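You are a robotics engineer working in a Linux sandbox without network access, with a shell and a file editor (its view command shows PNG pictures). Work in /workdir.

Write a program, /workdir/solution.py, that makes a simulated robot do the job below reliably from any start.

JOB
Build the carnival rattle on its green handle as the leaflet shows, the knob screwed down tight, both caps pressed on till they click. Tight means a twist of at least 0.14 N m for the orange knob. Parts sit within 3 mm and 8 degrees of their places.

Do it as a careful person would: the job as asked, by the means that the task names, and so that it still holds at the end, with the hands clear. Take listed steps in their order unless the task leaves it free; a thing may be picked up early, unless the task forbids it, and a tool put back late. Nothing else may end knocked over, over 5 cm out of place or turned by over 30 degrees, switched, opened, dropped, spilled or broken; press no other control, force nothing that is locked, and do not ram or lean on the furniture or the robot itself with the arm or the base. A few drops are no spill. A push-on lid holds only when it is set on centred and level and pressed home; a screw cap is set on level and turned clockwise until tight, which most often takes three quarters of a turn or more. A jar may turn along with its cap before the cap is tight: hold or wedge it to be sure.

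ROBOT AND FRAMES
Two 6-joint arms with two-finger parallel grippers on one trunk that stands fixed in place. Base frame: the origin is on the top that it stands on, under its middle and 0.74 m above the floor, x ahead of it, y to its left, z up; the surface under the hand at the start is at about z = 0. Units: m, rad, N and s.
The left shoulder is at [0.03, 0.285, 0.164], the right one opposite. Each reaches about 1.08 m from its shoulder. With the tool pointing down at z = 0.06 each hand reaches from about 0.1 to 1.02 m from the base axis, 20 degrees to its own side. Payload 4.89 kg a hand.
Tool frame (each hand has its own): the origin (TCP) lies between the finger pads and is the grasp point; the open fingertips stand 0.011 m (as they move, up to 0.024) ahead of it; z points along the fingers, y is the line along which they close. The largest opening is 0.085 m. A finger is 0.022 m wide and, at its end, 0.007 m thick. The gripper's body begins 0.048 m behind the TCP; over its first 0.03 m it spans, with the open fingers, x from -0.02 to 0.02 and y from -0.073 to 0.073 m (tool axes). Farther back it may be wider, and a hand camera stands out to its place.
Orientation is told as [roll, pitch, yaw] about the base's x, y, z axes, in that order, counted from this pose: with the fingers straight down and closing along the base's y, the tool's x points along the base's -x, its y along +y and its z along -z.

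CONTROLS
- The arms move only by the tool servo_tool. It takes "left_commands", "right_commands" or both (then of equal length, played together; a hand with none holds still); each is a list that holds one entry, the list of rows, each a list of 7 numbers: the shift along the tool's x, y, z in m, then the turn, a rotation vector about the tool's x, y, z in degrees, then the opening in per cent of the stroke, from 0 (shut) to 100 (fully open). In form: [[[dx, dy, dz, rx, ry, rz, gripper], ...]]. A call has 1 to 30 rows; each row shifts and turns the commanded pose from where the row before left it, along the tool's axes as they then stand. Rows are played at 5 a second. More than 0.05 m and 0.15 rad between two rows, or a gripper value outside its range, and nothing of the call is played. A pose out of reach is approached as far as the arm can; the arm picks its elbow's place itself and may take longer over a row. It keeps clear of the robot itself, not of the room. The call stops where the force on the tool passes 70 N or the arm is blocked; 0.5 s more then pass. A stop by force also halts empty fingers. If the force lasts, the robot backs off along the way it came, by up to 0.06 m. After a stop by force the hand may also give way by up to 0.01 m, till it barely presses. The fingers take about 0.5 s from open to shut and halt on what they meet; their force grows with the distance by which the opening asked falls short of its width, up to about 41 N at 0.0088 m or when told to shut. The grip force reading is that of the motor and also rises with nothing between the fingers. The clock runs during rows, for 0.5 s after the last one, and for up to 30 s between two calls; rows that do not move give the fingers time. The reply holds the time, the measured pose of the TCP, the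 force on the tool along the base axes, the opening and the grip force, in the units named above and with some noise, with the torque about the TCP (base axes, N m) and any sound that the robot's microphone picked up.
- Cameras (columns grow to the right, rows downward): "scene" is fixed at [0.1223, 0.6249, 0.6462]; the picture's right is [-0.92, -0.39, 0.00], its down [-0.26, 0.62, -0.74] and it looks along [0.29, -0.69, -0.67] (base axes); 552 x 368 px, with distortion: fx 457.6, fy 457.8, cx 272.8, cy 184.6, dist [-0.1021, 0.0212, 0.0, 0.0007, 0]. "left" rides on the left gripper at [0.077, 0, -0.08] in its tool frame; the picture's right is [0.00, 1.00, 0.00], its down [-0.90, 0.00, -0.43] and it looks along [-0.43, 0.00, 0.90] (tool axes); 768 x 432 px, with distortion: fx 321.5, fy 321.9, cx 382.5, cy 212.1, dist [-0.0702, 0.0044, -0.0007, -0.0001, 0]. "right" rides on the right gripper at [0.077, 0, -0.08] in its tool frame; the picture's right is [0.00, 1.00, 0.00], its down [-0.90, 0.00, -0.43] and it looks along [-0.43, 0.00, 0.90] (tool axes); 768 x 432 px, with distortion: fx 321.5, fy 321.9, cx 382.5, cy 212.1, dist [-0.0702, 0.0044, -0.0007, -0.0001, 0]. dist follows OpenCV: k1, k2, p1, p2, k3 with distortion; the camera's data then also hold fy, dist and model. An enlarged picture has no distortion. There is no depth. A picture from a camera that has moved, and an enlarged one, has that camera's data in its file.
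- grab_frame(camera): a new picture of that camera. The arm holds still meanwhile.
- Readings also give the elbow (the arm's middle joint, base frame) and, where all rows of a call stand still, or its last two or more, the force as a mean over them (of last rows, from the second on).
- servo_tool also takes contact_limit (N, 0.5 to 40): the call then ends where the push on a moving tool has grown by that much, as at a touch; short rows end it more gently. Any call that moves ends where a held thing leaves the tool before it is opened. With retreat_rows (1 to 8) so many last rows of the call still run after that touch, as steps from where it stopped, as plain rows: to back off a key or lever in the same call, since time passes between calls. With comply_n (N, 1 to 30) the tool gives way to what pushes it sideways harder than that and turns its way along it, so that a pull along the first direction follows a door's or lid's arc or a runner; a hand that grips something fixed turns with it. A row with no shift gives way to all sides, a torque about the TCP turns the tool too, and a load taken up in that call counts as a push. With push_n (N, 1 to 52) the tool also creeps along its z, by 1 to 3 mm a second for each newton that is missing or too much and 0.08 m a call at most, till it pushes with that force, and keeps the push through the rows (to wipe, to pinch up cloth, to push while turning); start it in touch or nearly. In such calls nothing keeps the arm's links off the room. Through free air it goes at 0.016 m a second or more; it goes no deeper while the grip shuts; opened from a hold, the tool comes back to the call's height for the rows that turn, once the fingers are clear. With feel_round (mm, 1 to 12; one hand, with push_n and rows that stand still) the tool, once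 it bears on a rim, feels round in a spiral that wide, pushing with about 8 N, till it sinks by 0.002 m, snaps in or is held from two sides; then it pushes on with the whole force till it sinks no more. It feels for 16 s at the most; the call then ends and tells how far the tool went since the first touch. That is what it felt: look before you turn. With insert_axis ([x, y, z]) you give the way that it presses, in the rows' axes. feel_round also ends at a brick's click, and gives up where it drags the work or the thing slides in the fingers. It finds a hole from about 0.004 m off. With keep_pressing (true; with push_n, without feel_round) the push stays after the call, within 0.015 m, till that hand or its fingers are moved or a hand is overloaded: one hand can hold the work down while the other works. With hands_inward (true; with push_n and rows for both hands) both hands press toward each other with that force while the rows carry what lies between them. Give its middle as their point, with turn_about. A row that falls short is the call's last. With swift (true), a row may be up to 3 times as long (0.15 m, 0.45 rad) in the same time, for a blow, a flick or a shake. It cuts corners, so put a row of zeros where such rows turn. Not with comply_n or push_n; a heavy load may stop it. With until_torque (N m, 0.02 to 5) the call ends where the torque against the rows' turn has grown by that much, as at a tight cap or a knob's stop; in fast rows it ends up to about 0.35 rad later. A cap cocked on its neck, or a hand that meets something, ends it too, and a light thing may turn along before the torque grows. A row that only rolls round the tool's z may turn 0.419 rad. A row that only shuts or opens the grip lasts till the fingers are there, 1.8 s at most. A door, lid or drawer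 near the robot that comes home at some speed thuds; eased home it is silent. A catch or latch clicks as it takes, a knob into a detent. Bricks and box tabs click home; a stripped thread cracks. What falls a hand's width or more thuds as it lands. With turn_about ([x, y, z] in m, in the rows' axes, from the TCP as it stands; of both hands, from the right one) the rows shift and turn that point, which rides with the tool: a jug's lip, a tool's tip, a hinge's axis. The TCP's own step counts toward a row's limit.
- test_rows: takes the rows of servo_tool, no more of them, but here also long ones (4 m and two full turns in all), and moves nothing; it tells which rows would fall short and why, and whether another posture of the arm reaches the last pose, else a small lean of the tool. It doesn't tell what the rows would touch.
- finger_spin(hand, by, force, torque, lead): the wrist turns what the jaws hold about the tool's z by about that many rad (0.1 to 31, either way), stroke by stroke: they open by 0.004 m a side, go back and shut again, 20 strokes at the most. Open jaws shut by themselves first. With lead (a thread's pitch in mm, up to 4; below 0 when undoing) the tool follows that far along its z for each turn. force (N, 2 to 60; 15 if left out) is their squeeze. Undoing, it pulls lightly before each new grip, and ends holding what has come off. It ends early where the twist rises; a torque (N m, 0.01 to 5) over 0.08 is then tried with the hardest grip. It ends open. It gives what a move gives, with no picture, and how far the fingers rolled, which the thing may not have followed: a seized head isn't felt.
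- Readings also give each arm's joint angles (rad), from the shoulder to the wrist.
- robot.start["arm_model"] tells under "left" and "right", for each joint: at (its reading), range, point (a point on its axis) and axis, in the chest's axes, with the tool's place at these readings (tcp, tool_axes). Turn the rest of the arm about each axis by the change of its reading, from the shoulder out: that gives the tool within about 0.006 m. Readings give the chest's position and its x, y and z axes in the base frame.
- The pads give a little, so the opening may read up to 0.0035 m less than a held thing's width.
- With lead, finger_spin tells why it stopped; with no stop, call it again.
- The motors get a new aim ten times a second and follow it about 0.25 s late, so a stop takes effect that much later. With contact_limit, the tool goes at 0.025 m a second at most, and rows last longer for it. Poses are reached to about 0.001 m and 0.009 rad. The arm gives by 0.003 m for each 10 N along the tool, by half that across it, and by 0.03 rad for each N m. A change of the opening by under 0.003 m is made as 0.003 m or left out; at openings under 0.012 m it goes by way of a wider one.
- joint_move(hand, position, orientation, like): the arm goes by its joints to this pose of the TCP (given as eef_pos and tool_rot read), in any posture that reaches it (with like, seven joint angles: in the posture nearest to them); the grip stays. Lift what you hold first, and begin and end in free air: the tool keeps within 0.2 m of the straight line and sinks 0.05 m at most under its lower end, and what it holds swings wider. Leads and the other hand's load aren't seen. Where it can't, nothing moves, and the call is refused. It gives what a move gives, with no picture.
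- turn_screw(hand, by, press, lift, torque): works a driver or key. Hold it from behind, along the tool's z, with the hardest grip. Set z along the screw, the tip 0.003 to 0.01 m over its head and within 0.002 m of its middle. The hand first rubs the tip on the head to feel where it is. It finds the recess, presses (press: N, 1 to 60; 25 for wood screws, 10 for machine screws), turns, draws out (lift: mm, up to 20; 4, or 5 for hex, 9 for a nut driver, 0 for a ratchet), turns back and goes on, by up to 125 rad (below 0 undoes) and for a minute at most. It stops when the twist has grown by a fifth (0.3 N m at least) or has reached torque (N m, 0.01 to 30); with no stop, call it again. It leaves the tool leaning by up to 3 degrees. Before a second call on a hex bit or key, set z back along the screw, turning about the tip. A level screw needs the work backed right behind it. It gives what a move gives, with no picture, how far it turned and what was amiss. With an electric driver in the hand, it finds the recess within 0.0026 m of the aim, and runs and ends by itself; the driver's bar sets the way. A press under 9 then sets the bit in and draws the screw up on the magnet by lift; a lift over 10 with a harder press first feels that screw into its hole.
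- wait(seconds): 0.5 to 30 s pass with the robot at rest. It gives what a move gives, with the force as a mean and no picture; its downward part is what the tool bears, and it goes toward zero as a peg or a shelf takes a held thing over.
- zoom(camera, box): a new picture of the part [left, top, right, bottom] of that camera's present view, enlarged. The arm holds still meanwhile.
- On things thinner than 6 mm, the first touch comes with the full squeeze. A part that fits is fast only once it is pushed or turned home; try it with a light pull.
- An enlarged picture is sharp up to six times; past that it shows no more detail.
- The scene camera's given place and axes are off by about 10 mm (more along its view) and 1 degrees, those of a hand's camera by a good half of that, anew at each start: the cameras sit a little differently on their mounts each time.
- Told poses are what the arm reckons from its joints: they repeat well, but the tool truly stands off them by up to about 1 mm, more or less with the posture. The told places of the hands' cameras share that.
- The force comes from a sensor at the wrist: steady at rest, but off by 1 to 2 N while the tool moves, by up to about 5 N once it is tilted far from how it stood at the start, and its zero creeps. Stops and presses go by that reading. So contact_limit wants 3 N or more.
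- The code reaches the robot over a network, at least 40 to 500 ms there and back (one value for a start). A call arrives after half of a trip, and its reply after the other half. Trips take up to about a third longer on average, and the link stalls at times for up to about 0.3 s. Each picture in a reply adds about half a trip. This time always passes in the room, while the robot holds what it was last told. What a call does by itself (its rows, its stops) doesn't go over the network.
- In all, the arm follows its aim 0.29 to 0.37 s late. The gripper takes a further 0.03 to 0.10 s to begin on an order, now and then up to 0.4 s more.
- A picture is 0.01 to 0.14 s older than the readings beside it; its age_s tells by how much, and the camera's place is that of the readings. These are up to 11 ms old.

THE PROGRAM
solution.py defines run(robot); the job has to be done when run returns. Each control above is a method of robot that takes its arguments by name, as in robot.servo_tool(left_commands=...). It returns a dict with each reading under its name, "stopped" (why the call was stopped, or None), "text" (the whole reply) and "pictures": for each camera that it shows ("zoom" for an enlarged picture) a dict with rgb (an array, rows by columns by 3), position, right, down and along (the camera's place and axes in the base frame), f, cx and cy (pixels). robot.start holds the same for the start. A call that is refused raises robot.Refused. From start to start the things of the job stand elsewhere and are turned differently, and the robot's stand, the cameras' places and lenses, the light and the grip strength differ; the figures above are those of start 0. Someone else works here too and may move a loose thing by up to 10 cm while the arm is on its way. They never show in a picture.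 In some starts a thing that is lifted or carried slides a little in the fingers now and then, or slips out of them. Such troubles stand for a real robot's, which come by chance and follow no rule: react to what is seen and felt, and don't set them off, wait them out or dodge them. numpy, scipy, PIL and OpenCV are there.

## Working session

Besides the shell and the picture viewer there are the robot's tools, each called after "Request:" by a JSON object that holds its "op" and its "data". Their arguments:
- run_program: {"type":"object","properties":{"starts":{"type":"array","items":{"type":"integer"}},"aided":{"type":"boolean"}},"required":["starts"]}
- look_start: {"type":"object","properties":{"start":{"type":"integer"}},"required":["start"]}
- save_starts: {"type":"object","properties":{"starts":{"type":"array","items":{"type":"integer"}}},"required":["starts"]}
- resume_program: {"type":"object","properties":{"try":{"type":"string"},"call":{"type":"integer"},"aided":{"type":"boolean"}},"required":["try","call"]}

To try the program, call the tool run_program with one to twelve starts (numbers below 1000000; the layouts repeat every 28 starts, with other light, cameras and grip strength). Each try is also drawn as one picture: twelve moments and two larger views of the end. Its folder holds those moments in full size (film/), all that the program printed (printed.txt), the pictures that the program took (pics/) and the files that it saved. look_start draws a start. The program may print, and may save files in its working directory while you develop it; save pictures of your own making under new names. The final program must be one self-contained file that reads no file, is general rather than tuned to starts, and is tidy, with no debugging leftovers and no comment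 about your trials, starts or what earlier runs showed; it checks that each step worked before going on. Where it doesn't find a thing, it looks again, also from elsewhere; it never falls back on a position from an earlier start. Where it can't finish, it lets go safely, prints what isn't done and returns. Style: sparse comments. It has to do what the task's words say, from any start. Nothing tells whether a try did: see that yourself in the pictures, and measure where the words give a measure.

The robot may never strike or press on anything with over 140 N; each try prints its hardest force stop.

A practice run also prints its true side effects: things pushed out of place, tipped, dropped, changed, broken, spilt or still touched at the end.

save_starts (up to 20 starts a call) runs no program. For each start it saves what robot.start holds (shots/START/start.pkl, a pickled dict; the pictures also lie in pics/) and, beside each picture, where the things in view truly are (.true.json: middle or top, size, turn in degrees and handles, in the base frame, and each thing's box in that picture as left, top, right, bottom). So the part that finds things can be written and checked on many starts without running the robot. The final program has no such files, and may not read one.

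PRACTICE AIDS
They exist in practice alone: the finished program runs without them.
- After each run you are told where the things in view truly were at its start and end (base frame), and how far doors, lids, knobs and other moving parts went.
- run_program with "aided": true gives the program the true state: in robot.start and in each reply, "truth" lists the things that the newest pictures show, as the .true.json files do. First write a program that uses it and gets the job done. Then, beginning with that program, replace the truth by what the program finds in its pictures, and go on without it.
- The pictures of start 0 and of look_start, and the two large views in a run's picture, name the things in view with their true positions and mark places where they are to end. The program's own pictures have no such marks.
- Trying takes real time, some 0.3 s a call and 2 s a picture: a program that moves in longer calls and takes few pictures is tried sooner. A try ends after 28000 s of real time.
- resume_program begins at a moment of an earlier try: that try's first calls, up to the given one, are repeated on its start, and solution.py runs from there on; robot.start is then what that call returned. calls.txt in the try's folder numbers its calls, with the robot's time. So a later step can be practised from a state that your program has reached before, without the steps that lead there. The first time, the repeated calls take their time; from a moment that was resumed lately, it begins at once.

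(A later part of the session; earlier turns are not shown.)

```bash
cd /workdir && cat src/e_bench.py src/f_job.py
```

```text
# ---------------------------------------------------------------- what stands where

# Where the camera goes to look for parts, in the rig frame.
LOOKOUTS = [(0.05, 0.06, 0.40), (0.20, 0.11, 0.38), (-0.12, 0.11, 0.38), (0.06, -0.03, 0.36), (0.06, 0.15, 0.40)]


def corners(centre, half):
    return centre + np.array([[a, b, c] for a in (-1, 1) for b in (-1, 1) for c in (-1, 1)]) * half


def blobs(view, like, z, least, most):
    """Patches of a picture by their area on the level z, largest first: (middle, heading of the long side)."""
    count, labels, stats, _ = cv2.connectedComponentsWithStats((like > 0.5).astype(np.uint8))
    pixel = ((view.T[2, 3] - z) / view.f) ** 2
    found = []
    for k in 1 + np.argsort(-stats[1:, 4]):
        if least < stats[k, 4] * pixel < most:
            P = view.onto(np.argwhere(labels == k)[:, ::-1], z)
            long = np.linalg.eigh(np.cov(P[:, :2].T))[1][:, 1]
            found.append((P.mean(0), np.arctan2(long[1], long[0])))
    return found


def dark_on_wood(view, rig):
    """Whether a picture has the post's dark top and the board's brown where this pose of the rig puts them."""
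    board = [(x, y, BOARD_TOP) for x in np.linspace(-0.2, 0.3, 11) for y in np.linspace(-0.05, 0.1, 4)]
    uv = view.project(apply(rig, board + [(0.118, 0, 0.096)]))
    colours, seen = sample(view.smooth, uv[:, None])[:, 0], view.inside(uv)
    if not seen[-1] or seen.mean() < 0.6:
        return False
    red, _, blue = np.median(colours[seen], 0)
    return red > 1.25 * blue and colours[-1, 0] < 0.75 * red


class Bench:
    """Finds the rig and the parts with the hand cameras and keeps track of them."""

    def __init__(self, robot):
        self.robot = robot
        self.left, self.right = Arm(robot, 'left'), Arm(robot, 'right')
        self.arm = None
        self.parts = kit()
        self.blue, self.cog, self.block, self.tongue, self.checked, self.washer, self.knob, *self.caps = self.parts
        self.rig = self.handle = None

    def things(self, *but):
        parts = [(p.shape, p.T) for p in self.parts if p.T is not None and p not in but]
        return [(HOLDERS, self.rig), (RIG, self.rig), (HANDLE, self.handle)] + parts

    def hand(self, T=None):
        arm = self.arm
        T = arm.T if T is None else T
        return [(hand_shape(round(arm.width / MM)), T)] + ([(arm.part.shape, T @ arm.held)] if arm.part else [])

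    def picture(self, points=None, *but):
        view = self.arm.view(points)
        view.screens = self.hand() + (self.things(*but) if self.rig is not None else [])
        return view

    def sight(self, T, points, screens):
        """The share of the points that the camera would see with the tool at T."""
        camera = T @ self.arm.mount
        Q = apply(inv(camera), points)
        seen = np.all(np.abs(Q[:, :2]) < Q[:, 2:] * [1.1, 0.62], 1)
        for shape, S in screens:
            seen &= ~shape.blocks(apply(inv(S), points), apply(inv(S), camera[:3, 3]))
        return seen.mean()

    def use(self, arm):
        if arm is not self.arm:
            other = self.left if arm is self.right else self.right
            other.travel(other.rest)
            self.arm = arm

    def nearer(self, point):
        return self.left if point[1] > (-0.04 if self.arm is self.left else 0.04) else self.right

    def look_down_from(self, eye, heading=0.0, pitch=22 * DEG):
        R = tool_rotation(heading, rotv(UP * heading) @ Y * pitch)
        self.arm.open(STROKE)
        return self.arm.attempt(*self.arm.route(self.arm.aim, pose(eye - R @ self.arm.mount[:3, 3], R)))

    def find_rig(self):
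        for eye in ((0.28, -0.03, 0.44), (0.25, -0.15, 0.44), (0.25, 0.12, 0.44), (0.42, 0, 0.48)):
            self.look_down_from(np.array(eye))
            view = self.picture()
            found = []
            for at, _ in blobs(view, view.tint('green'), 0.09, 5e-5, 3e-3)[:8]:
                guesses = [pose(at * [1, 1, 0], yaw=a * DEG) for a in range(0, 360, 4)]
                guesses = [T for T in guesses if not view.hidden(apply(T, RIG.corners)).any()]
                found += [refine([view], RIG, T, [0.01, 0.01, 0.01, 0.01, 0.01, 0.05], (4, 3, 3))
                          for _, T in search(view, RIG, guesses, 0.025)[:3]]
            T, share = max((f for f in found if dark_on_wood(view, f[0])), key=lambda f: f[1], default=(None, 0))
            if share > 0.6:
                self.rig = self.handle = pose(T[:3, 3] * [1, 1, 0], yaw=yaw_of(T))
                return
        raise Trouble('the stand with the handle was not found')

    def calibrate(self):
        """Finds how the camera sits on this hand, and the rig's place, from pictures of the rig."""
        arm, s = self.arm, self.arm.side
        middle = np.array([0.06, 0, 0.06])
        stations = [((0.03, 0, 0.15), 0, (0, 0)), ((0, 0, 0.15), 90 * s, (0, 0)),
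                    ((0.04, 0.03 * s, 0.2), 0, (-20 * s, 10)), ((0.04, 0, 0.15), -45 * s, (0, 25)),
                    ((0, 0, 0.15), -90 * s, (0, 0))]
        shots = []
        arm.open(STROKE)
        for lift in (0, 0.03):
            for at, heading, lean in stations:
                R = tool_rotation(heading * DEG, np.r_[lean, 0] * DEG)
                arm.attempt(*arm.route(arm.aim, pose(apply(self.rig, middle) + at + UP * lift, R)))
                view = arm.view(apply(self.rig, corners(middle, (0.095, 0.035, 0.05))))
                view.screens = self.hand() + [(HANDLE, self.rig)]
                guesses = [nudged(self.rig, np.r_[0, 0, dz, 0, 0, a * DEG]) for dz in (-0.01, 0, 0.01) for a in (-1.5, 0, 1.5)]
                fits = [refine([view], RIG, T, [0.02] * 3 + [0.04] * 3, (10, 8, 5, 4, 3, 3))
                        for _, T in search(view, RIG, guesses, 0.03)[:3]]
                T, share = max(fits, key=lambda f: f[1], default=(None, 0))
                if share > 0.75:
                    shots.append((arm.T, inv(view.T) @ T @ pose(middle)))
            if len(shots) < 5:
                continue

            def mount(x):
                return arm.mount @ pose(x[:3], rotv(x[3:6]))

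            def rig(x):
                return pose(self.rig[:3, 3] * [1, 1, 0] + x[6:9], yaw=yaw_of(self.rig) + x[9])

            def misfit(x):
                apart = [offset(T @ mount(x) @ seen, rig(x) @ pose(middle)) * [1, 1, 1, 0.1, 0.1, 0.1] for T, seen in shots]
                return np.r_[np.ravel(apart), 0.4 * (x[8] - 0.3 * MM), 0.02 * x[:3], 0.01 * x[3:6]] / MM

            fit = least_squares(misfit, np.zeros(10), x_scale=MM, loss='soft_l1', f_scale=0.3)
            if np.median(np.abs(fit.fun)) < 0.4:
                arm.mount = mount(fit.x)
                self.rig = self.handle = rig(fit.x)
                return
        raise Trouble(f'the {arm.name} camera could not be calibrated')

    def rests(self, part, at, headings):
        """Poses in which the part may lie at a place, each with its uncertainty."""
        local = apply(inv(self.rig), at)
        beyond = np.r_[local[:2] - BOARD.hi[:2], BOARD.lo[:2] - local[:2]]
        edge, out = beyond.max(), np.array([X, Y, -X, -Y])[beyond.argmax()]
        half = -part.shape.lo[2]
        ways = []
        if edge < 5 * MM:
            ways.append((BOARD_TOP + half, 0))
        if edge > part.radius / 2:
            ways.append((half, 0))
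        if -5 * MM < edge < 1.2 * part.radius:
            ways += [(BOARD_TOP + half / np.cos(a) - edge * np.tan(a), a) for a in np.array([9, 18, 27, 36]) * DEG]
        loose = 4 * MM if part.home is not None else 0.6 * MM
        return [(self.rig @ pose(np.r_[local[:2], z], rotv(np.cross(UP, out) * lean) @ rotv(UP * a)),
                 (3 * MM, 8 * DEG) if lean else (loose, 0.3 * DEG))
                for z, lean in ways if z > half - 2 * MM for a in headings]

    def match(self, view, part, guesses, radius):
        """The pose near the guesses that fits the picture best, or None."""
        ranked = sorted(((score, T, doubt) for G, doubt in guesses for score, T in search(view, part.shape, [G], radius)),
                        key=lambda r: -r[0])
        best, best_share = None, 0.6
        for _, T, (height, tilt) in ranked[:6]:
            sigma = [4 * MM, 4 * MM, height, tilt, tilt, 1e-4 if part.turns > 12 else 6 * DEG]
            T, share = refine([view], part.shape, T, sigma, (12, 8, 5, 3, 3))
            if share > best_share and view.hidden(apply(T, part.shape.points)).mean() < 0.8:
                best, best_share = T, share
            if share > 0.9:
                break
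        return best

    def hints(self, view, part):
        """Places in a wide picture where the part may be, each with the headings (rig frame) worth trying."""
        if part.colour is None:
            return []
        like = view.tint(part.colour)
        area = np.prod((part.shape.hi - part.shape.lo)[:2])
        if part is self.checked:
            like = cv2.morphologyEx(like, cv2.MORPH_CLOSE, np.ones((9, 9)))
        found = []
        for at, heading in blobs(view, like, BOARD_TOP + min(0.014, -1.5 * part.shape.lo[2]), 0.15 * area, 3 * area):
            foot = view.onto(view.project(at), BOARD_TOP + 2 * MM)
            local = apply(inv(self.rig), at)
            near = np.all(local[:2] > BOARD.lo[:2] - 0.13) and np.all(local[:2] < BOARD.hi[:2] + [0.08, 0.05])
            if near and not view.hidden(foot)[0]:
                if part.radius > 0.04:
                    headings = heading - yaw_of(self.rig) + np.add.outer([0, 180], [0, -2, 2, -4, 4]).ravel() * DEG
                else:
                    headings = np.arange(0, 360 / part.turns, 15 if part.turns > 12 else 7.5) * DEG
                found.append((at, headings))
        return found[:3]

    def identify(self, part, guesses, radius):
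        T = guesses[0][0]
        size = part.shape.corners if part.radius > 0.04 else corners(0, part.radius)
        view = self.picture(np.vstack([corners(P, radius * np.array([1, 1, 0])) for P in apply(T, size)]), part)
        part.T = self.match(view, part, guesses, radius)
        return part.T is not None

    def scan(self):
        """Looks from one place after another till every part is found."""
        order = sorted(self.parts, key=lambda p: -p.radius)
        for eye in LOOKOUTS:
            if all(p.T is not None for p in order):
                return
            eye = apply(self.rig, eye)
            self.use(self.arm if abs(eye[1]) < 0.15 else self.nearer(eye))
            self.look_down_from(eye)
            wide = self.picture()
            for part in (p for p in order if p.T is None):
                wide.screens = self.hand() + self.things()
                if part.home is not None:
                    home = self.rig @ part.home
                    if self.sight(self.arm.T, apply(home, part.shape.points), self.hand()) > 0.7:
                        self.identify(part, [(home, (0.6 * MM, 0.3 * DEG))], 6 * MM)
                for at, headings in self.hints(wide, part):
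                    if part.T is None:
                        self.identify(part, self.rests(part, at, headings), 12 * MM + part.radius / 10)


# ---------------------------------------------------------------- handling

APPROACH = 0.07
STAND_OFF = 0.026
TWIST = 0.25


class Plan:
    def __init__(self, grasp, width, opening, cost):
        self.grasp, self.width, self.opening, self.cost = grasp, width, opening, cost
        self.goal = None


class Hands(Bench):
    """Plans grasps that touch nothing else, picks parts up and puts them aside."""

    def room(self, P, things):
        """The least distance of the points from the things, counted up to 8 mm; negative if too low or too far out."""
        Q = apply(inv(self.rig), P)
        reach = max([BOARD.hi[1] + 0.015] + [apply(inv(self.rig) @ p.T, p.shape.corners)[:, 1].max() + 3 * MM
                                             for p in self.parts if p.T is not None])
        leaflet = (Q[:, 2] < 0.28) & (Q[:, 1] > reach + 0.5 * Q[:, 2])
        if leaflet.any() or Q[:, 2].min() < MM or BOARD.distance(Q).min() < MM:
            return -1.0
        gap, P = 8 * MM, P[Q[:, 2] < 0.18]
        for shape, T in things:
            L = apply(inv(T), P)
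            L = L[np.all((L > shape.lo - gap) & (L < shape.hi + gap), 1)]
            if len(L):
                gap = min(gap, shape.distance(L).min())
        return gap

    def way_room(self, T, opening, things, load=()):
        """The room of the hand at T and, with its load, on its way out from there."""
        hand = hand_points(round(opening / MM))
        gap = self.room(apply(T, hand), things)
        out = backed(T, APPROACH)
        for S in [backed(T, 0.02), backed(T, 0.045), out] + [shifted(out, UP * z) for z in (0.035, 0.07)]:
            if gap > 0:
                gap = min(gap, self.room(apply(S, np.vstack([hand, *load])), things))
        return gap

    def grasps(self, part, straight):
        """Tool poses in the part's frame, each with its width and a cost."""
        tilts = np.array([0] if straight else [0, 6, -6, 10, -10, 14, -14, 21, -21, 32, -32, 45, -45]) * DEG
        slides = np.array([0] if straight else [0, 2.5, -2.5, 5, -5, 8, -8]) * MM
        upright = pose() if part.T[2, 2] > 0 else FLIP
        for heading, width, x, low, top in part.grips:
            closing = rotv(UP * heading) @ X
            for tilt, slide in product(tilts, slides):
                along = rotv(closing * tilt) @ -UP
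                R = np.stack([np.cross(closing, along), closing, along], 1)
                corner = min(low, part.shape.lo[2] + 1.8 * MM) if tilt else low
                tips = np.r_[x, 0, corner + 11 * MM * abs(R[2, 0])] + slide * R[:, 0] * [1, 1, 0]
                held = top - (tips[2] - slide * R[2, 0])
                if held > 3.9 * MM and (abs(slide) < 6 * MM or slide * R[2, 0] > MM):
                    cost = 2 * abs(tilt) + 50 * abs(slide) + 10 * abs(abs(x) - abs(part.grips[0][2]))
                    yield upright @ pose(tips - along * tip(width), R), width, cost + max(0, 1 - held / (6 * MM))

    def awkward(self, T):
        """A cost for wrist turns far from the middle of the range, and for leaning."""
        turn = abs(self.arm.heading(T) + self.arm.side * np.pi / 4)
        return 0.1 * turn ** 2 + (turn > 140 * DEG) + max(0, angle(T[:3, 2], -UP) - 0.3)

    def picks(self, part, straight, things, most=24):
        """The best ways to take hold of the part where it lies."""
        top = apply(part.T, part.shape.points[::8])
        options = [(cost + self.awkward(part.T @ G), G, width) for G, width, cost in self.grasps(part, straight)]
        plans = []
        for cost, G, width in sorted(options, key=lambda o: o[0]):
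            if len(plans) >= most:
                break
            for spare in (5 * MM, 3 * MM):
                load = [apply(inv(G), part.shape.points[::6] * 0.8)]
                gap = self.way_room(part.T @ G, width + 2 * spare, things, load)
                if gap > 2 * MM:
                    seen = self.sight(backed(part.T @ G, STAND_OFF), top, things)
                    cost += (8 * MM - gap + 5 * MM - spare) / (8 * MM) + 1 - seen
                    plans.append(Plan(G, width, width + 2 * spare, cost))
                    break
        return plans

    def plan(self, part, goals, straight):
        """The best grasp with which either arm can bring the part to one of the goals, or None."""
        things = self.things(part)
        first = self.nearer(part.T[:3, 3])
        for arm in (first, self.left if first is self.right else self.right):
            self.use(arm)
            pairs = [(plan.cost + self.awkward(goal @ plan.grasp), plan, goal)
                     for plan in self.picks(part, straight, things) for goal in goals
                     if (goal @ plan.grasp)[2, 2] < -0.6]
            tests = 0
            for _, plan, goal in sorted(pairs, key=lambda p: p[0]):
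                pick, put = part.T @ plan.grasp, goal @ plan.grasp
                if self.way_room(shifted(put, 3 * MM * UP), plan.width + 6 * MM, things) < 1.5 * MM:
                    continue
                out, over = backed(pick, APPROACH), shifted(put, UP * APPROACH)
                if arm.reaches(arm.route(arm.aim, out) + [pick, out] + arm.route(out, over) + [put]):
                    plan.goal = goal
                    return plan
                tests += 1
                if tests > 20:
                    break
        return None

    def pick(self, part, plan):
        arm = self.arm
        arm.open(plan.opening)
        arm.travel(backed(part.T @ plan.grasp, APPROACH))
        arm.move(backed(part.T @ plan.grasp, STAND_OFF), step=5 * MM, contact_limit=6)
        if self.sight(arm.T, apply(part.T, part.shape.points), self.hand() + self.things(part)) > 0.3:
            doubt = (0.6 * MM, 0.3 * DEG) if abs(part.T[2, 2]) > 0.999 else (1.5 * MM, 2 * DEG)
            if not self.identify(part, [(part.T, doubt)], 5 * MM):
                raise Trouble(f'the {part.name} is no longer where it was')
        T = part.T @ plan.grasp
        arm.settle(backed(T, STAND_OFF), np.zeros((1, 3)), 0.6 * MM)
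        if not arm.attempt(T, step=3 * MM, contact_limit=6):
            arm.attempt(backed(T, APPROACH))
            part.T = None
            raise Trouble(f'the fingers met something beside the {part.name}')
        arm.open(0)
        if not -4 * MM < arm.width - plan.width < 2.5 * MM:
            arm.open(plan.opening)
            arm.attempt(backed(T, APPROACH))
            part.T = None
            raise Trouble(f'the fingers did not get the {part.name}')
        arm.part, arm.held, part.T = part, inv(arm.T) @ part.T, None
        arm.move(backed(T, 0.02), step=5 * MM)
        arm.move(backed(T, APPROACH), step=0.02)

    def measure_hold(self):
        """Sees how the part sits in the fingers."""
        arm, part = self.arm, self.arm.part
        view = arm.view(apply(arm.T @ arm.held, corners((part.shape.lo + part.shape.hi) / 2,
                                                        (part.shape.hi - part.shape.lo) / 2 + 5 * MM)))
        view.screens = self.hand()[:1]
        sigma = [2 * MM, MM, 2 * MM, DEG, 3 * DEG, 1e-4 if part.turns > 12 else 2 * DEG]
        best, best_share = None, 0.55
        for pitch in (0, 4, -4, 9, -9, 15, -15, 22, -22, 30, -30):
            guess = arm.T @ nudged(arm.held, np.r_[0, 0, 0, Y * pitch * DEG])
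            for _, T in search(view, part.shape, [guess], 8 * MM if pitch else 3 * MM):
                start = inv(arm.T) @ T
                x, share = align([view], part.shape, lambda x, k: arm.T @ nudged(start, x), sigma, (14, 10, 6, 4, 3, 3))
                if share > best_share:
                    best, best_share = nudged(start, x), share
            if best_share > 0.8:
                break
        if best is None:
            raise Trouble(f'the {part.name} is not seen in the fingers')
        arm.held = best

    def release(self):
        """Lets go and backs out along the fingers."""
        arm = self.arm
        part, part.T = arm.part, arm.T @ arm.held
        arm.part = None
        arm.open(arm.width + 8 * MM)
        arm.move(backed(arm.aim, 0.02), step=5 * MM)
        arm.move(backed(arm.aim, APPROACH - 0.02))

    def to_come(self, parts):
        return [(p.shape, self.rig @ p.seat) for p in parts]

    def free_spot(self, part, near):
        """A place on the board with room all round, close to the given point."""
        grid = np.stack(np.meshgrid(np.arange(-0.2, 0.31, 0.01), np.arange(-0.03, 0.141, 0.01), [0.0]), -1).reshape(-1, 3)
        grid = grid[np.all(np.minimum(grid - BOARD.lo, BOARD.hi - grid)[:, :2] > part.radius + 0.01, 1)]
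        P = apply(self.rig, grid)
        gap = np.full(len(P), 0.045)
        for shape, T in self.things(part) + self.to_come(self.parts):
            for z, wide in ((0.021, 0), (0.017, 0), (0.055, 0.02), (0.1, 0.035)):
                d = shape.distance(apply(inv(T), P + UP * z))
                gap = np.minimum(gap, np.where(d < 0.1, d - part.radius - wide * (shape.hi[2] > 0.05), 1))
        return grid[np.argmax(gap - 0.03 * np.linalg.norm(P - near, axis=1))] + UP * (BOARD_TOP - part.shape.lo[2])

    def put_down(self, goal):
        arm = self.arm
        arm.travel(shifted(goal @ inv(arm.held), UP * 0.05))
        self.measure_hold()
        T = goal @ inv(arm.held)
        arm.move(shifted(T, UP * 0.008))
        arm.attempt(shifted(T, UP * 0.3 * MM), step=2 * MM, contact_limit=5)
        self.release()

    def set_aside(self, part):
        """Moves a part to a free place, upright, where it can be taken straight from above."""
        spot = self.free_spot(part, part.T[:3, 3])
        goals = [self.rig @ pose(spot, yaw=a * DEG) for a in range(0, 360, 30)]
        plan = self.plan(part, goals, straight=False)
        if plan is None:
            return False
        self.pick(part, plan)
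        self.put_down(plan.goal)
        return True


# ---------------------------------------------------------------- building

class Job(Hands):
    def guides(self, part):
        """What the part goes onto."""
        if part is self.tongue:
            return [self.block]
        if part is self.block or part in self.caps:
            return [self.blue]
        return [None, self.blue] if part is self.checked else [None]

    def seat(self, part):
        guide = self.guides(part)[0]
        if guide:
            frame = guide.T @ inv(guide.seat)
            at = apply(frame, part.seat[:3, 3])
            return pose(at, yaw=yaw_of(frame))
        axis = apply(self.handle, (0, 0, 0.14)) * [1, 1, 0] + UP * self.handle[2, 3]
        yaw = yaw_of(self.handle)
        if part is self.blue or part is self.checked:
            far = apply(self.rig, X * 0.118) if part is self.blue else apply(self.blue.T, (0.062, 0, 0.038))
            yaw = np.arctan2(*(far - axis)[1::-1])
        return pose(axis, yaw=yaw) @ part.seat

    def sight_guide(self, part, guide, T):
        """With the tool turned as at T, looks past the held part at what it goes onto."""
        arm = self.arm
        shape, S = (guide.shape, guide.T) if guide else (HANDLE, self.handle)
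        others = [t for t in self.things() if t[0] is not shape]
        if guide is self.blue and self.block.fitted:
            shape = PIN_TIPS
        points = apply(S, shape.points)
        points = points[points[:, 2] > part.entry - 0.012][::3]
        T = shifted(T, UP * (0.185 - apply(T @ arm.held, part.shape.corners)[:, 2].min()))
        options = [T @ pose((x, y, 0)) for x in (0, 0.03, -0.03, -0.06) for y in (0, 0.02, -0.02, 0.035, -0.035)]
        around = np.vstack([points + d * 2 * MM for d in (X, -X, Y, -Y)])
        arm.travel(max(options, key=lambda G: self.sight(G, around, self.hand(G)) - 2 * np.linalg.norm((G - T)[:3, 3])))
        low = points * [1, 1, 0] + UP * 0.1
        view = arm.view(np.vstack([corners(P, 0.02) for P in np.vstack([points, low])[::5]]))
        view.screens = self.hand() + others
        sigma = [MM, MM, 0.4 * MM, 0.2 * DEG, 0.2 * DEG, 0.2 * DEG if shape is PIN_TIPS else DEG]
        fits = [refine([view], shape, G, sigma, (8, 5, 3, 3)) for G in [S] + [G for _, G in search(view, shape, [S], 3 * MM)]]
        S, share = max(fits, key=lambda f: f[1])
        if share < 0.45:
            raise Trouble(f'the place for the {part.name} is not seen as it should be')
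        if guide:
            guide.T = S
        else:
            self.handle = S

    def line_up(self, part, alike):
        """Brings the held part just over its place; returns the tool's pose with the part seated."""
        arm = self.arm
        for guide in self.guides(part):
            self.sight_guide(part, guide, self.seat(part) @ alike @ inv(arm.held))
        self.measure_hold()
        T = self.seat(part) @ alike @ inv(arm.held)
        over = shifted(T, UP * (part.entry + 5 * MM - part.seat[2, 3] - part.shape.lo[2]))
        arm.move(shifted(over, UP * 0.015), over)
        ends = np.outer([-0.7, 0.7], X * part.shape.hi[0])
        arm.settle(over, apply(arm.held, ends), 0.25 * MM if part is self.tongue else 0.4 * MM)
        return T

    def lower(self, z, limit, step=2 * MM):
        """Goes straight down to the height z unless something is met; returns how far it is short."""
        arm = self.arm
        bearing = arm.force[2] + 0.7 * limit
        for _ in range(3):
            if arm.T[2, 3] - z < 0.6 * MM or arm.force[2] > bearing:
                break
            if not arm.attempt(shifted(arm.aim, UP * (z - arm.T[2, 3])), step=step, contact_limit=limit):
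                break
        return arm.T[2, 3] - z

    def slip_on(self, part, T):
        spare = 1.2 * MM if part is self.washer else 0.3 * MM
        if self.lower(T[2, 3] + spare, 10) > 1.5 * MM:
            raise Trouble(f'the {part.name} did not go on')
        self.release()

    def screw_on(self, part, T):
        arm = self.arm
        if self.lower(T[2, 3], 5, MM) > 5 * MM:
            raise Trouble('the knob did not go onto the stud')
        arm.play(arm.still(4), push_n=6)
        reply = arm.read(self.robot.finger_spin(hand=arm.name, by=31, force=15, torque=TWIST, lead=1))
        arm.aim, arm.grip = arm.T, 100 * arm.width / STROKE
        tight = 'twist' in (reply['stopped'] or '')
        self.release()
        if not tight:
            raise Trouble('the knob did not come tight')

    def press_on(self, part, T):
        arm = self.arm
        arm.sounds = ''
        if self.lower(T[2, 3], 5, MM) > 3 * MM:
            raise Trouble(f'the {part.name} did not go onto its pin')
        arm.press(21)
        self.release()
        if 'snap' not in arm.sounds:
            raise Trouble(f'the {part.name} did not click')

    def confirm(self, part):
        view = self.picture(apply(part.T, corners(0, part.shape.hi + 8 * MM)), part)
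        T, share = refine([view], part.shape, part.T, [MM, MM, 2 * MM, DEG, DEG, DEG], (12, 8, 5, 3, 3))
        miss = offset(T, self.seat(part))[:3]
        if share < 0.5 or np.abs(miss).max() > 2 * MM:
            print(part.name, 'confirm', round(share, 2), miss / MM)
        part.T, part.fitted = T, True

    def fetch(self, part):
        for _ in range(2):
            plan = self.plan(part, [self.seat(part) @ A for A in part.alike], straight=True)
            if plan or not self.set_aside(part):
                break
        if plan is None:
            raise Trouble(f'the {part.name} cannot be taken')
        self.alike = inv(self.seat(part)) @ plan.goal
        self.pick(part, plan)

    def fit(self, part):
        if self.arm.part is not part:
            self.fetch(part)
        T = self.line_up(part, self.alike)
        (self.screw_on if part is self.knob else self.press_on if part in self.caps else self.slip_on)(part, T)
        self.confirm(part)

    def clear_site(self, part):
        """Sets a part aside if the growing rattle would shut it in."""
        earlier = self.parts[:self.parts.index(part)]
        things = self.things(part, *earlier) + self.to_come(earlier)
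        if min([p.cost for p in self.picks(part, True, things, 8)], default=9) > 1.2:
            self.set_aside(part)

    def recover(self):
        arm = self.arm
        if arm.part and arm.width < 1.5 * MM:
            arm.part = None
        arm.attempt(backed(arm.T, 0.02), step=5 * MM)
        arm.attempt(backed(arm.aim, APPROACH - 0.02))

    def persist(self, step, part):
        for _ in range(4):
            try:
                if self.arm.part is None:
                    self.scan()
                    if part.T is None:
                        raise Trouble(f'the {part.name} was not found')
                return step(part)
            except Trouble as why:
                print('Trying again:', why)
                self.recover()
        raise Trouble(f'the {part.name} is not fitted')

    def build(self):
        if self.rig is None:
            self.use(self.right)
            self.find_rig()
            self.calibrate()
            self.use(self.left)
            self.calibrate()
        todo = [p for p in self.parts if not p.fitted]
        for part in todo:
            self.persist(self.clear_site, part)
        for part in todo:
            self.persist(self.fit, part)
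        self.arm.travel(self.arm.rest)


def run(robot):
    try:
        Job(robot).build()
    except Trouble as why:
        print('Not done:', why)
```

```bash
cd /workdir && cat dev/debug.py dev/build.py dev/lib.py dev/plan1.py dev/l.sh dev/v.py dev/exp1.py show_truth.py
```

```text
# ---- development only
import pickle, os, time, traceback
np.set_printoptions(suppress=True, linewidth=200, precision=2)
_LOG = open('log.txt', 'w')
_STATE = dict(n=0, t=0.0, pic=0, job=None)
def _log(*a):
    print(f'[{_STATE["n"]} {_STATE["t"]:.0f}s]', *a, file=_LOG); _LOG.flush()
_print = print
def print(*a, **k):
    if k: return _print(*a, **k)
    _log('PRINT', *a); _print(f'[{_STATE["n"]}]', *a)
class _Spy:
    def __init__(s, robot): s._r = robot; s.start = robot.start; s.Refused = robot.Refused
    def __getattr__(s, name):
        f = getattr(s._r, name)
        def call(**k):
            _STATE['n'] += 1
            r = f(**k)
            _STATE['t'] = r.get('time_s', _STATE['t'])
            if name == 'test_rows':
                if 'every row' not in r['text']: _log('test_rows', r['text'][:160].replace('\n', ' '))
            elif name not in ('zoom', 'grab_frame'):
                h = k.get('hand') or ('left' if 'left_commands' in k else 'right' if 'right_commands' in k else _STATE['job'].arm.name)
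                extra = [l for l in r['text'].split('\n') if not l.startswith(('left', 'right', 'time_s', 'chest'))]
                opts = {a: b for a, b in k.items() if 'commands' not in a}
                _log(' ', name[:5], h[0], len(k.get(h + '_commands', [[]])[0]), opts or '', 'p', np.array(r[h + '_eef_pos']) * 1e3, 'r', np.degrees(r[h + '_tool_rot']).round(1),
                     'F', np.array(r[h + '_wrist_force']), 'M', np.array(r[h + '_wrist_torque']), 'w', r[h + '_grip_width'], r['stopped'] or '', ' | '.join(extra)[:400])
            return r
        return call
_views = []
_align = align
def align(views, shape, place, sigma, reaches=(10, 6, 4, 3), x=None):
    x, share = _align(views, shape, place, sigma, reaches, x)
    v = views[0]
    v.fits = getattr(v, 'fits', {})
    if share >= v.fits.get(id(shape), (0, 0, -1))[2]: v.fits[id(shape)] = (shape, place(x, 0), share)
    return x, share
def _flush():
    while _views:
        n, tag, v = _views.pop(0)
        im = np.clip(v.rgb * 1.25, 0, 255).astype(np.uint8); txt = f'{n} {tag}'
        for shape, T, share in getattr(v, 'fits', {}).values():
            txt += f' {share:.2f}'
            i, uv, _, rim = seen_edges(v, shape, T)
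            for (a, b), r in zip(uv, rim): cv2.circle(im, (int(a * 16), int(b * 16)), 14, (0, 255, 0) if r else (0, 255, 255), -1, cv2.LINE_AA, 4)
            J = _STATE['job']
            _log('   fit', n, tag, round(share, 2), len(i), (apply(inv(J.rig), T[:3, 3]) * 1e3, np.degrees(logr(inv(J.rig) @ T))) if J.rig is not None else '')
        cv2.putText(im, txt, (5, 18), 0, 0.6, (255, 255, 0), 2)
        cv2.imwrite(f'v{n:04d}.jpg', im[..., ::-1], [1, 85])
        _VIEWS[n] = dict(tag=tag, T=v.T, f=v.f, c=v.c, tool=v.tool, w=v.w, state=v.state)
_VIEWS = {}
def _snapshot(J):
    return dict(extra={k: v for k, v in J.__dict__.items() if k in ('alike',)}, rig=J.rig, handle=J.handle, arm=J.arm and J.arm.name,
                parts=[{k: v for k, v in p.__dict__.items() if k in ('T', 'fitted')} for p in J.parts],
                arms=[dict(aim=a.aim, grip=a.grip, mount=a.mount, held=a.held, part=a.part and J.parts.index(a.part),
                           lens=dict({k: v for k, v in a.lens.items() if k != 'rgb'}, shape=a.lens['rgb'].shape)) for a in (J.left, J.right)])
_view = Arm.view
def _spy_view(self, points=None):
    _flush()
    v = _view(self, points)
    v.tool, v.w, v.state = self.T, self.width, _snapshot(_STATE['job'])
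    _views.append((_STATE['n'], '/'.join(_STACK[-2:]), v))
    return v
Arm.view = _spy_view
_STACK, _SNAPS = [], {}
def _trace(cls, name):
    f = getattr(cls, name)
    def g(self, *a, **k):
        _flush()
        tag = name + ''.join(':' + x.name for x in a if hasattr(x, 'name'))
        _STACK.append(tag); _log('>' * len(_STACK), tag); _SNAPS[_STATE['n']] = _snapshot(self)
        try:
            r = f(self, *a, **k)
            _flush()
            if isinstance(r, Plan): _log('plan', self.arm.name, 'cost', round(r.cost, 2), 'pick', round(self.arm.heading(a[0].T @ r.grasp) / DEG), 'lean', round(angle((a[0].T @ r.grasp)[:3, 2], -UP) / DEG), 'put', round(self.arm.heading(r.goal @ r.grasp) / DEG), 'open', r.opening - r.width)
            if name == 'measure_hold': _log('held', self.arm.held[:3, 3] * 1e3, 'axis', np.degrees(self.arm.held[:2, 2]))
            if name == 'calibrate': _log('mount', self.arm.mount[:3, 3] * 1e3, 'rig', self.rig[:3, 3] * 1e3, yaw_of(self.rig) / DEG)
            return r
        except Trouble as e:
            if not hasattr(e, 'seen'): e.seen = 1; _log('TROUBLE', e)
            raise
        finally: _STACK.pop()
    setattr(cls, name, g)
for _n in ('find_rig calibrate scan identify plan pick measure_hold release put_down set_aside sight_guide line_up slip_on confirm fit clear_site '
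           'screw_on press_on recover slot_in finish').split():
    if hasattr(Job, _n): _trace(Job, _n)
_init = Job.__init__
def _spy_init(self, robot):
    _STATE['job'] = self
    S = globals().get('RESUME')
    if S:
        robot.start = dict(robot.start, pictures={n: dict(a['lens'], rgb=np.zeros(a['lens']['shape'])) for n, a in zip(('left', 'right'), S['arms'])})
    _init(self, robot)
    if S:
        _STATE['n'] = S['n']; self.__dict__.update(S.get('extra', {'alike': pose()}))
        self.rig, self.handle, self.arm = S['rig'], S['handle'], S['arm'] and getattr(self, S['arm'])
        for p, d in zip(self.parts, S['parts']): p.__dict__.update(d)
        for a, d in zip((self.left, self.right), S['arms']):
            a.__dict__.update({k: v for k, v in d.items() if k != 'lens'}); a.part = None if d['part'] is None else self.parts[d['part']]
Job.__init__ = _spy_init
_run = run
def run(robot):
    t = time.process_time()
    try:
        globals().get('experiment', _run)(_Spy(robot))
    except Exception:
        print(traceback.format_exc()[-900:])
    _flush(); _SNAPS[_STATE['n']] = _snapshot(_STATE['job'])
    pickle.dump(dict(views=_VIEWS, snaps=_SNAPS), open('debug.pkl', 'wb'))
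    print('end', round(_STATE['t']), 's, cpu', round(time.process_time() - t))
import sys,glob,pickle,base64,argparse
a=argparse.ArgumentParser();a.add_argument('--final',action='store_true');a.add_argument('--resume',nargs=2);a.add_argument('--exp');a=a.parse_args()
s=''.join(open(f).read() for f in sorted(glob.glob('/workdir/src/*.py')))
if not a.final:
    s+=open('/workdir/dev/debug.py').read()
    if a.resume:
        S=pickle.load(open(f'/workdir/runs/{a.resume[0]}/debug.pkl','rb'))['snaps'][int(a.resume[1])];S['n']=int(a.resume[1])
        s+=f'import base64\nRESUME = pickle.loads(base64.b64decode({base64.b64encode(pickle.dumps(S))!r}))\n'
    if a.exp: s+=open(a.exp).read()
open('/workdir/solution.py','w').write(s);compile(s,'solution.py','exec');print(len(s.split('\n')),'lines')
import pickle,glob,sys,os,json,time
for _f in sorted(glob.glob('/workdir/src/*.py')): exec(compile(open(_f).read(),_f,'exec'))
np.set_printoptions(suppress=True,linewidth=200,precision=2)
def overlay(view,items,scale=1):
    im=np.clip(view.rgb*1.3,0,255).astype(np.uint8)
    if scale!=1: im=cv2.resize(im,None,fx=scale,fy=scale,interpolation=cv2.INTER_CUBIC)
    for shape,T in items:
        i,uv,n,rim=seen_edges(view,shape,T)
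        for (u,v),r in zip((uv+.5)*scale-.5,rim): cv2.circle(im,(int(u*16),int(v*16)),14,(0,255,0) if r else (0,255,255),-1,cv2.LINE_AA,4)
    return im
def save(ims,cols=2,out='/tmp/m.png'):
    ims=list(ims)
    H=max(i.shape[0] for i in ims);W=max(i.shape[1] for i in ims)
    ims=[np.pad(i,((0,H-i.shape[0]),(0,W-i.shape[1]),(0,0))) for i in ims]
    while len(ims)%cols: ims.append(ims[0]*0)
    cv2.imwrite(out,np.vstack([np.hstack(ims[i:i+cols]) for i in range(0,len(ims),cols)])[...,::-1])
class FakeRobot:
    class Refused(Exception): pass
    def __init__(s,n=0): s.start=pickle.load(open(f'/workdir/shots/{n}/start.pkl','rb'))
def load_run(run):
    D=pickle.load(open(f'/workdir/runs/{run}/debug.pkl','rb'))
    files=sorted(glob.glob(f'/workdir/runs/{run}/pics/*.png'),key=lambda f:int(os.path.basename(f).split('_')[0]))
    files=[f for f in files if not os.path.basename(f).startswith('000')]
    D['files']=dict(zip(sorted(D['views']),files[-len(D['views']):])) if len(files)>=len(D['views']) else None
    return D
def job_at(S):
    J=Job(FakeRobot(0));J.rig,J.handle,J.arm=S['rig'],S['handle'],S['arm'] and getattr(J,S['arm'])
    for p,d in zip(J.parts,S['parts']): p.__dict__.update(d)
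    for a,d in zip((J.left,J.right),S['arms']):
        a.__dict__.update({k:v for k,v in d.items() if k!='lens'});a.part=None if d['part'] is None else J.parts[d['part']]
        a.lens=dict(d['lens'],rgb=np.zeros(d['lens']['shape']))
    J.__dict__.update(S.get('extra',{}))
    return J
def view_at(D,n):
    d=D['views'][n];J=job_at(d['state']);J.arm.T,J.arm.width=d['tool'],d['w']
    rgb=cv2.imread(D['files'][n])[...,::-1].copy()
    if 'zoom' not in D['files'][n]:
        lens=J.arm.lens;K=np.array([[lens['f'],0,lens['cx']],[0,lens['fy'],lens['cy']],[0,0,1]],float)
        wide=np.round(np.array(rgb.shape[1::-1])*1.15).astype(int);flat=np.array([[lens['f'],0,wide[0]/2],[0,lens['f'],wide[1]/2],[0,0,1]])
        rgb=cv2.remap(rgb,*cv2.initUndistortRectifyMap(K,np.array(lens['dist'],float),None,flat,tuple(wide),cv2.CV_32FC1),cv2.INTER_LINEAR)
    return J,View(dict(rgb=rgb,f=d['f'],cx=d['c'][0],cy=d['c'][1]),d['T'])
exec(open('/workdir/dev/lib.py').read())
sys.path.insert(0,'/workdir');from show_truth import load
NAMES=dict(zip(['blue side plate','yellow cog','purple slotted block','thin wooden tongue','red checked side plate','white washer','orange knob'],range(7)))
def world(n):
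    J=Job(FakeRobot(n));T=load(n);ref=[t for t in T if t['name']=='thin wooden tongue']
    H=np.array(ref[0]['centre'][:2])+[-0.13,0.055] if ref else np.array([t for t in T if t['name']=='red checked side plate'][0]['centre'][:2])+[-0.13,0.243]
    J.rig=J.handle=pose([*H,0],yaw=-np.pi/2);k=7
    for t in T:
        if t['name']=='pink cap': p=J.parts[k];k+=1
        elif t['name'] in NAMES: p=J.parts[NAMES[t['name']]]
        else: continue
        ax=Y if abs(t['centre'][0]-H[0]-.19)<.01 else -X
        p.T=pose(t['centre'],rotv(ax*t['tilt']*DEG)@rotv(UP*t['yaw']*DEG))
    for p in J.parts:
        if p.home is not None: p.T=J.rig@p.home
    J.use=lambda a:setattr(J,'arm',a);J.arm=J.left
    for a in(J.left,J.right): a.reaches=lambda w:True
    return J
if __name__=='__main__':
  for n in map(int,sys.argv[1:]):
    J=world(n);out=[];t=time.time()
    def desc(p,plan): return f'{J.arm.name[0]}{J.arm.heading(p.T@plan.grasp)/DEG:.0f}/{angle((p.T@plan.grasp)[:3,2],-UP)/DEG:.0f} c{plan.cost:.1f}' if plan else 'NONE'
    def pick(p,plan): out.append(f'ASIDE {p.name} {desc(p,plan)} to {apply(inv(J.rig),plan.goal[:3,3])[:2]*1e3}');J.cur=p
    J.pick=pick;J.put_down=lambda g:setattr(J.cur,'T',g)
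    sa=J.set_aside
    def sa2(p):
        r=sa(p)
        if not r: out.append('CANNOT ASIDE '+p.name)
        return r
    J.set_aside=sa2
    J.clear_site()
    for p in J.parts:
        if p.T is None: p.T=J.seat(p);continue
        seat=J.seat(p);plan=J.plan(p,[seat@A for A in p.alike],True)
        if plan is None or plan.cost>.9: out.append(f'{p.name} {desc(p,plan)}')
        p.T=plan.goal if plan else seat
    print(n,f'{time.time()-t:.0f}s',' | '.join(out))
#!/bin/bash
# run lo hi
awk -v lo=$2 -v hi=$3 '{n=substr($1,2)+0; if(n>=lo && n<=hi) print}' /workdir/runs/$1/log.txt | sed -e 's/array//g; s/  */ /g; s/\[ /[/g; s/contact_limit/cl/; s/; the commanded pose is now the measured one//g' | cut -c1-${4:-190}
import sys,glob
sys.path.insert(0,'/workdir/dev');from mont import mont
run=sys.argv[1];lo,hi=int(sys.argv[2]),int(sys.argv[3]);c=int(sys.argv[4]) if len(sys.argv)>4 else 3
f=[x for x in sorted(glob.glob(f'/workdir/runs/{run}/v*.jpg')) if lo<=int(x[-8:-4])<=hi]
mont(f,cols=c,scale=min(1,2/c),label=False)
def experiment(robot):
    J = Job(robot); arm = J.arm
    def z(): return round((arm.T @ arm.held)[2, 3] * 1e3, 1)
    def more(): return [l for l in arm.reply['text'].split('\n') if not l.startswith(('left', 'right', 'chest', 'time'))], [k for k in arm.reply if not k.startswith(('left', 'right', 'chest', 'time'))]
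    arm.aim = arm.T
    J.release(); J.knob.T = J.seat(J.knob); J.confirm(J.knob)
    for cap in J.caps:
        J.fetch(cap); arm = J.arm
        T = J.line_up(cap, J.alike)
        J.lower(T[2, 3], 5, step=MM); print('touch', z(), arm.force)
        for f in (8, 12, 16, 20, 25, 30, 40):
            arm.play(arm.still(4), push_n=f); print('push', f, z(), arm.force, more()[0])
        arm.aim = arm.T
        J.release(); J.confirm(cap)
import json,sys,glob,pickle
import numpy as np
def load(s):
    d={}
    for c in ['scene','left','right']:
        t=json.load(open(f'shots/{s}/pics/000_{c}.true.json'))
        for th in t['things']:
            d[(th['name'],tuple(th['centre']))]=th
    return list(d.values())
if __name__=='__main__':
  names=set()
  for s in sys.argv[1:]:
    T=load(s)
    st=pickle.load(open(f'shots/{s}/start.pkl','rb'))
    ref=[t for t in T if t['name']=='thin wooden tongue']
    if ref: H=np.array(ref[0]['centre'][:2])+[-0.13,0.055]
    else:
        ref=[t for t in T if t['name']=='red checked side plate']; H=np.array(ref[0]['centre'][:2])+[-0.13,0.243]
    o=f'{s} H={H.round(3)} yaw={ref[0]["yaw"]} chest={st["chest position"]} L={st["left_eef_pos"]} R={st["right_eef_pos"]}\n    '
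    for t in T:
        names.add(t['name'])
        if t['name'] in('yellow cog','purple slotted block','orange knob','pink cap','rattle leaflet'):
            o+=f" {t['name'].split()[-1]}({t['centre'][0]-H[0]:.3f},{t['centre'][1]-H[1]:.3f},z{t['centre'][2]},y{t['yaw']:.0f}{',TILT%d'%t['tilt'] if t['tilt'] else ''})"
    print(o)
  print(names)
```

View /workdir/start0/pics/000_scene.png

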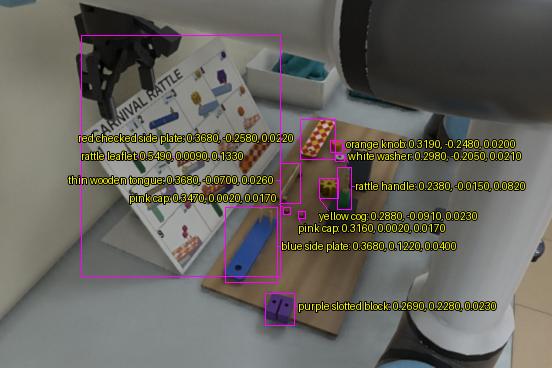

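```bash
cd /workdir && python3 show_truth.py $(seq 0 27) | grep -v '^[0-9]* H=XX' | sed -e 's/chest=.*//' | paste - - | cut -c1-330; ls runs; ls runs/018_start0 | head -30
```

```text
0 H=[ 0.238 -0.015] yaw=-90.0 	     cog(0.050,-0.076,z0.023,y-177) block(0.031,0.243,z0.023,y-84) knob(0.081,-0.233,z0.02,y16) cap(0.109,0.017,z0.017,y171) cap(0.078,0.017,z0.017,y161) leaflet(0.311,0.024,z0.133,y-92)
1 H=[0.288 0.135] yaw=-90.0 	     cog(0.064,0.042,z0.023,y-134) block(0.018,0.177,z0.023,y103) knob(0.062,-0.038,z0.02,y-142) cap(0.024,-0.149,z0.017,y174) cap(0.056,-0.152,z0.017,y-61) leaflet(0.316,-0.014,z0.133,y-93)
2 H=[0.288 0.035] yaw=-90.0 	     cog(0.000,0.139,z0.023,y-131) block(0.191,-0.075,z0.019,y-90,TILT26) knob(0.051,-0.118,z0.02,y52) cap(0.062,0.021,z0.017,y154) cap(-0.005,-0.245,z0.017,y-90) leaflet(0.329,0.035,z0.133,y-93)
3 H=[ 0.288 -0.015] yaw=-90.0 	     cog(0.002,0.109,z0.023,y-89) block(0.060,0.198,z0.023,y108) knob(-0.009,-0.089,z0.02,y-10) cap(-0.029,0.060,z0.017,y-109) cap(0.091,-0.012,z0.017,y-173) leaflet(0.315,-0.041,z0.133,y-86)
4 H=[0.288 0.035] yaw=-90.0 	     cog(-0.032,0.129,z0.023,y-95) block(-0.015,0.207,z0.023,y-140) knob(0.076,-0.026,z0.02,y80) cap(0.065,-0.089,z0.017,y-14) cap(-0.004,-0.080,z0.017,y54) leaflet(0.312,0.020,z0.133,y-92)
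5 H=[ 0.238 -0.015] yaw=-90.0 	     cog(0.061,0.010,z0.023,y30) block(0.091,0.259,z0.019,y49,TILT17) knob(0.079,-0.048,z0.02,y-154) cap(-0.026,-0.179,z0.017,y-179) leaflet(0.328,0.027,z0.133,y-85)
6 H=[ 0.188 -0.015] yaw=-90.0 	     cog(0.011,0.096,z0.023,y-122) knob(-0.034,-0.257,z0.02,y106) cap(0.061,0.102,z0.017,y155) cap(0.098,-0.085,z0.017,y-166) leaflet(0.321,-0.144,z0.133,y-83)
7 H=[0.288 0.035] yaw=-90.0 	     cog(-0.013,0.140,z0.023,y123) block(0.172,-0.049,z0.023,y11) knob(-0.017,-0.152,z0.02,y168) cap(0.025,-0.243,z0.017,y-56) cap(0.007,-0.211,z0.017,y-14) leaflet(0.323,-0.150,z0.133,y-87)
8 H=[0.238 0.035] yaw=-90.0 	     block(-0.006,0.166,z0.023,y69) knob(0.002,-0.184,z0.02,y-124) cap(0.066,-0.009,z0.017,y-122) cap(0.079,-0.071,z0.017,y10) leaflet(0.347,-0.080,z0.133,y-90)
9 H=[0.288 0.035] yaw=-90.0 	     cog(-0.020,-0.057,z0.023,y-46) block(0.043,0.208,z0.023,y159) knob(0.051,-0.050,z0.02,y139) cap(0.077,-0.159,z0.017,y166) cap(0.105,-0.070,z0.017,y-147) leaflet(0.328,-0.128,z0.133,y-90)
10 H=[0.288 0.035] yaw=-90.0 	     cog(-0.034,0.105,z0.023,y23) block(-0.045,0.190,z0.023,y35) knob(0.014,-0.173,z0.02,y174) cap(-0.034,-0.154,z0.017,y-54) cap(-0.030,-0.191,z0.017,y35) leaflet(0.340,-0.111,z0.133,y-89)
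11 H=[0.288 0.035] yaw=-90.0 	     cog(-0.026,0.086,z0.023,y108) block(0.027,0.185,z0.023,y37) knob(0.088,-0.082,z0.02,y-104) cap(-0.013,-0.144,z0.017,y-119) cap(0.013,-0.194,z0.017,y-177) leaflet(0.316,0.040,z0.133,y-95)
12 H=[0.288 0.135] yaw=-90.0 	     cog(0.077,-0.017,z0.023,y-2) block(-0.003,0.219,z0.023,y-107) knob(0.044,-0.089,z0.02,y-103) cap(0.013,0.089,z0.017,y94) cap(-0.035,0.080,z0.017,y35) leaflet(0.311,0.024,z0.133,y-91)
13 H=[0.288 0.085] yaw=-90.0 	     cog(0.007,0.083,z0.023,y-132) block(0.025,0.209,z0.023,y109) knob(-0.015,-0.068,z0.02,y-106) leaflet(0.328,-0.019,z0.133,y-89)
14 H=[0.288 0.035] yaw=-90.0 	     cog(-0.030,0.052,z0.023,y-117) block(-0.052,0.158,z0.023,y58) knob(0.090,-0.089,z0.02,y4) cap(0.045,0.008,z0.017,y-89) cap(-0.024,-0.167,z0.017,y-74) leaflet(0.322,-0.044,z0.133,y-83)
15 H=[ 0.238 -0.015] yaw=-90.0 	     cog(-0.003,0.144,z0.023,y-118) block(0.064,0.238,z0.023,y-132) knob(0.055,-0.055,z0.02,y-20) cap(-0.021,-0.239,z0.017,y-123) cap(0.096,-0.113,z0.017,y88) leaflet(0.322,-0.010,z0.133,y-85)
16 H=[0.288 0.035] yaw=-90.0 	     cog(0.007,0.073,z0.023,y-170) block(0.061,0.192,z0.023,y34) knob(0.039,-0.063,z0.02,y-71) cap(0.047,-0.008,z0.017,y-144) cap(0.035,-0.158,z0.017,y96) leaflet(0.336,-0.024,z0.133,y-93)
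17 H=[0.288 0.035] yaw=-90.0 	     cog(0.000,-0.186,z0.023,y-138) block(0.053,0.235,z0.023,y26) knob(-0.020,-0.264,z0.02,y-79) cap(0.081,-0.090,z0.017,y61) leaflet(0.328,-0.120,z0.133,y-88)
18 H=[ 0.238 -0.015] yaw=-90.0 	     cog(-0.015,0.079,z0.023,y-62) block(0.072,0.238,z0.023,y-157) knob(-0.003,-0.200,z0.02,y135) cap(0.070,0.063,z0.017,y-90) cap(0.001,-0.076,z0.017,y94) leaflet(0.340,-0.069,z0.133,y-89)
19 H=[ 0.238 -0.015] yaw=-90.0 	     cog(0.079,0.002,z0.023,y-28) block(0.015,0.162,z0.023,y27) knob(0.082,-0.085,z0.02,y168) cap(-0.020,0.101,z0.017,y-130) leaflet(0.332,0.035,z0.133,y-89)
20 H=[ 0.188 -0.015] yaw=-90.0 	     cog(0.063,0.028,z0.023,y26) block(-0.010,0.200,z0.023,y-157) knob(0.073,-0.066,z0.02,y-137) leaflet(0.326,0.014,z0.133,y-87)
21 H=[0.288 0.035] yaw=-90.0 	     cog(0.069,-0.029,z0.023,y-115) block(0.065,0.192,z0.023,y-104) knob(0.062,-0.126,z0.02,y96) cap(0.053,-0.084,z0.017,y-48) cap(-0.022,-0.058,z0.017,y162) leaflet(0.339,-0.106,z0.133,y-89)
22 H=[ 0.238 -0.015] yaw=-90.0 	     cog(0.038,-0.243,z0.023,y124) block(-0.005,0.245,z0.023,y-64) knob(0.061,-0.130,z0.02,y-40) cap(0.100,-0.086,z0.017,y-19) leaflet(0.313,-0.065,z0.133,y-94)
23 H=[0.288 0.135] yaw=-90.0 	     cog(-0.027,-0.178,z0.023,y-53) block(-0.022,0.172,z0.023,y-11) knob(0.048,-0.083,z0.02,y125) cap(-0.032,-0.091,z0.017,y-91) cap(0.060,-0.254,z0.017,y-52) leaflet(0.338,0.026,z0.133,y-92)
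24 H=[ 0.238 -0.065] yaw=-90.0 	     cog(0.073,0.009,z0.023,y4) block(-0.021,0.188,z0.023,y-154) knob(0.096,-0.099,z0.02,y-155) leaflet(0.321,0.029,z0.133,y-84)
25 H=[ 0.238 -0.065] yaw=-90.0 	     cog(0.020,0.082,z0.023,y-113) block(0.043,0.262,z0.019,y-126,TILT16) knob(0.087,-0.069,z0.02,y-170) cap(-0.029,-0.032,z0.017,y-162) cap(-0.034,-0.207,z0.017,y14) leaflet(0.316,-0.051,z0.133,y-87)
26 H=[ 0.238 -0.015] yaw=-90.0 	     cog(0.086,0.025,z0.023,y179) block(0.041,0.213,z0.023,y-25) knob(0.096,-0.124,z0.02,y-173) cap(0.057,-0.118,z0.017,y-4) cap(0.107,-0.066,z0.017,y48) leaflet(0.336,-0.051,z0.133,y-89)
27 H=[0.288 0.035] yaw=-90.0 	     cog(-0.020,-0.164,z0.023,y-132) block(-0.036,0.102,z0.023,y15) knob(0.047,-0.097,z0.02,y151) cap(-0.019,-0.062,z0.017,y-35) cap(-0.023,-0.231,z0.017,y2) leaflet(0.325,-0.047,z0.133,y-84)
{'rattle handle', 'shirt basket', 'yellow cog', 'orange knob', 'blue side plate', 'pink cap', 'teal painting t-shirt', 'red checked side plate', 'rattle work board', 'thin wooden tongue', 'rattle leaflet', 'folded teal t-shirt', 'purple slotted block', 'white washer'}	
003_start0
004_start0
005_start0
006_start0
007_start1
007_start2
008_start0
008_start1
008_start2
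008_start24
008_start25
008_start5
008_start6
008_start9
009_start0
010_start0
010_start6
011_start0
011_start6
012_start0
013_start0
014_start0
015_start0
016_start0
017_start0
018_start0
018_start1
018_start2
018_start3
018_start4
018_start6
calls.txt
debug.pkl
film
film.png
log.txt
pics
printed.txt
solution.py
v0004.jpg
v0007.jpg
v0009.jpg
v0011.jpg
v0013.jpg
v0015.jpg
v0019.jpg
v0021.jpg
v0023.jpg
v0025.jpg
v0027.jpg
v0030.jpg
v0031.jpg
v0032.jpg
v0033.jpg
v0034.jpg
v0035.jpg
v0036.jpg
v0037.jpg
v0038.jpg
v0039.jpg
v0044.jpg
```

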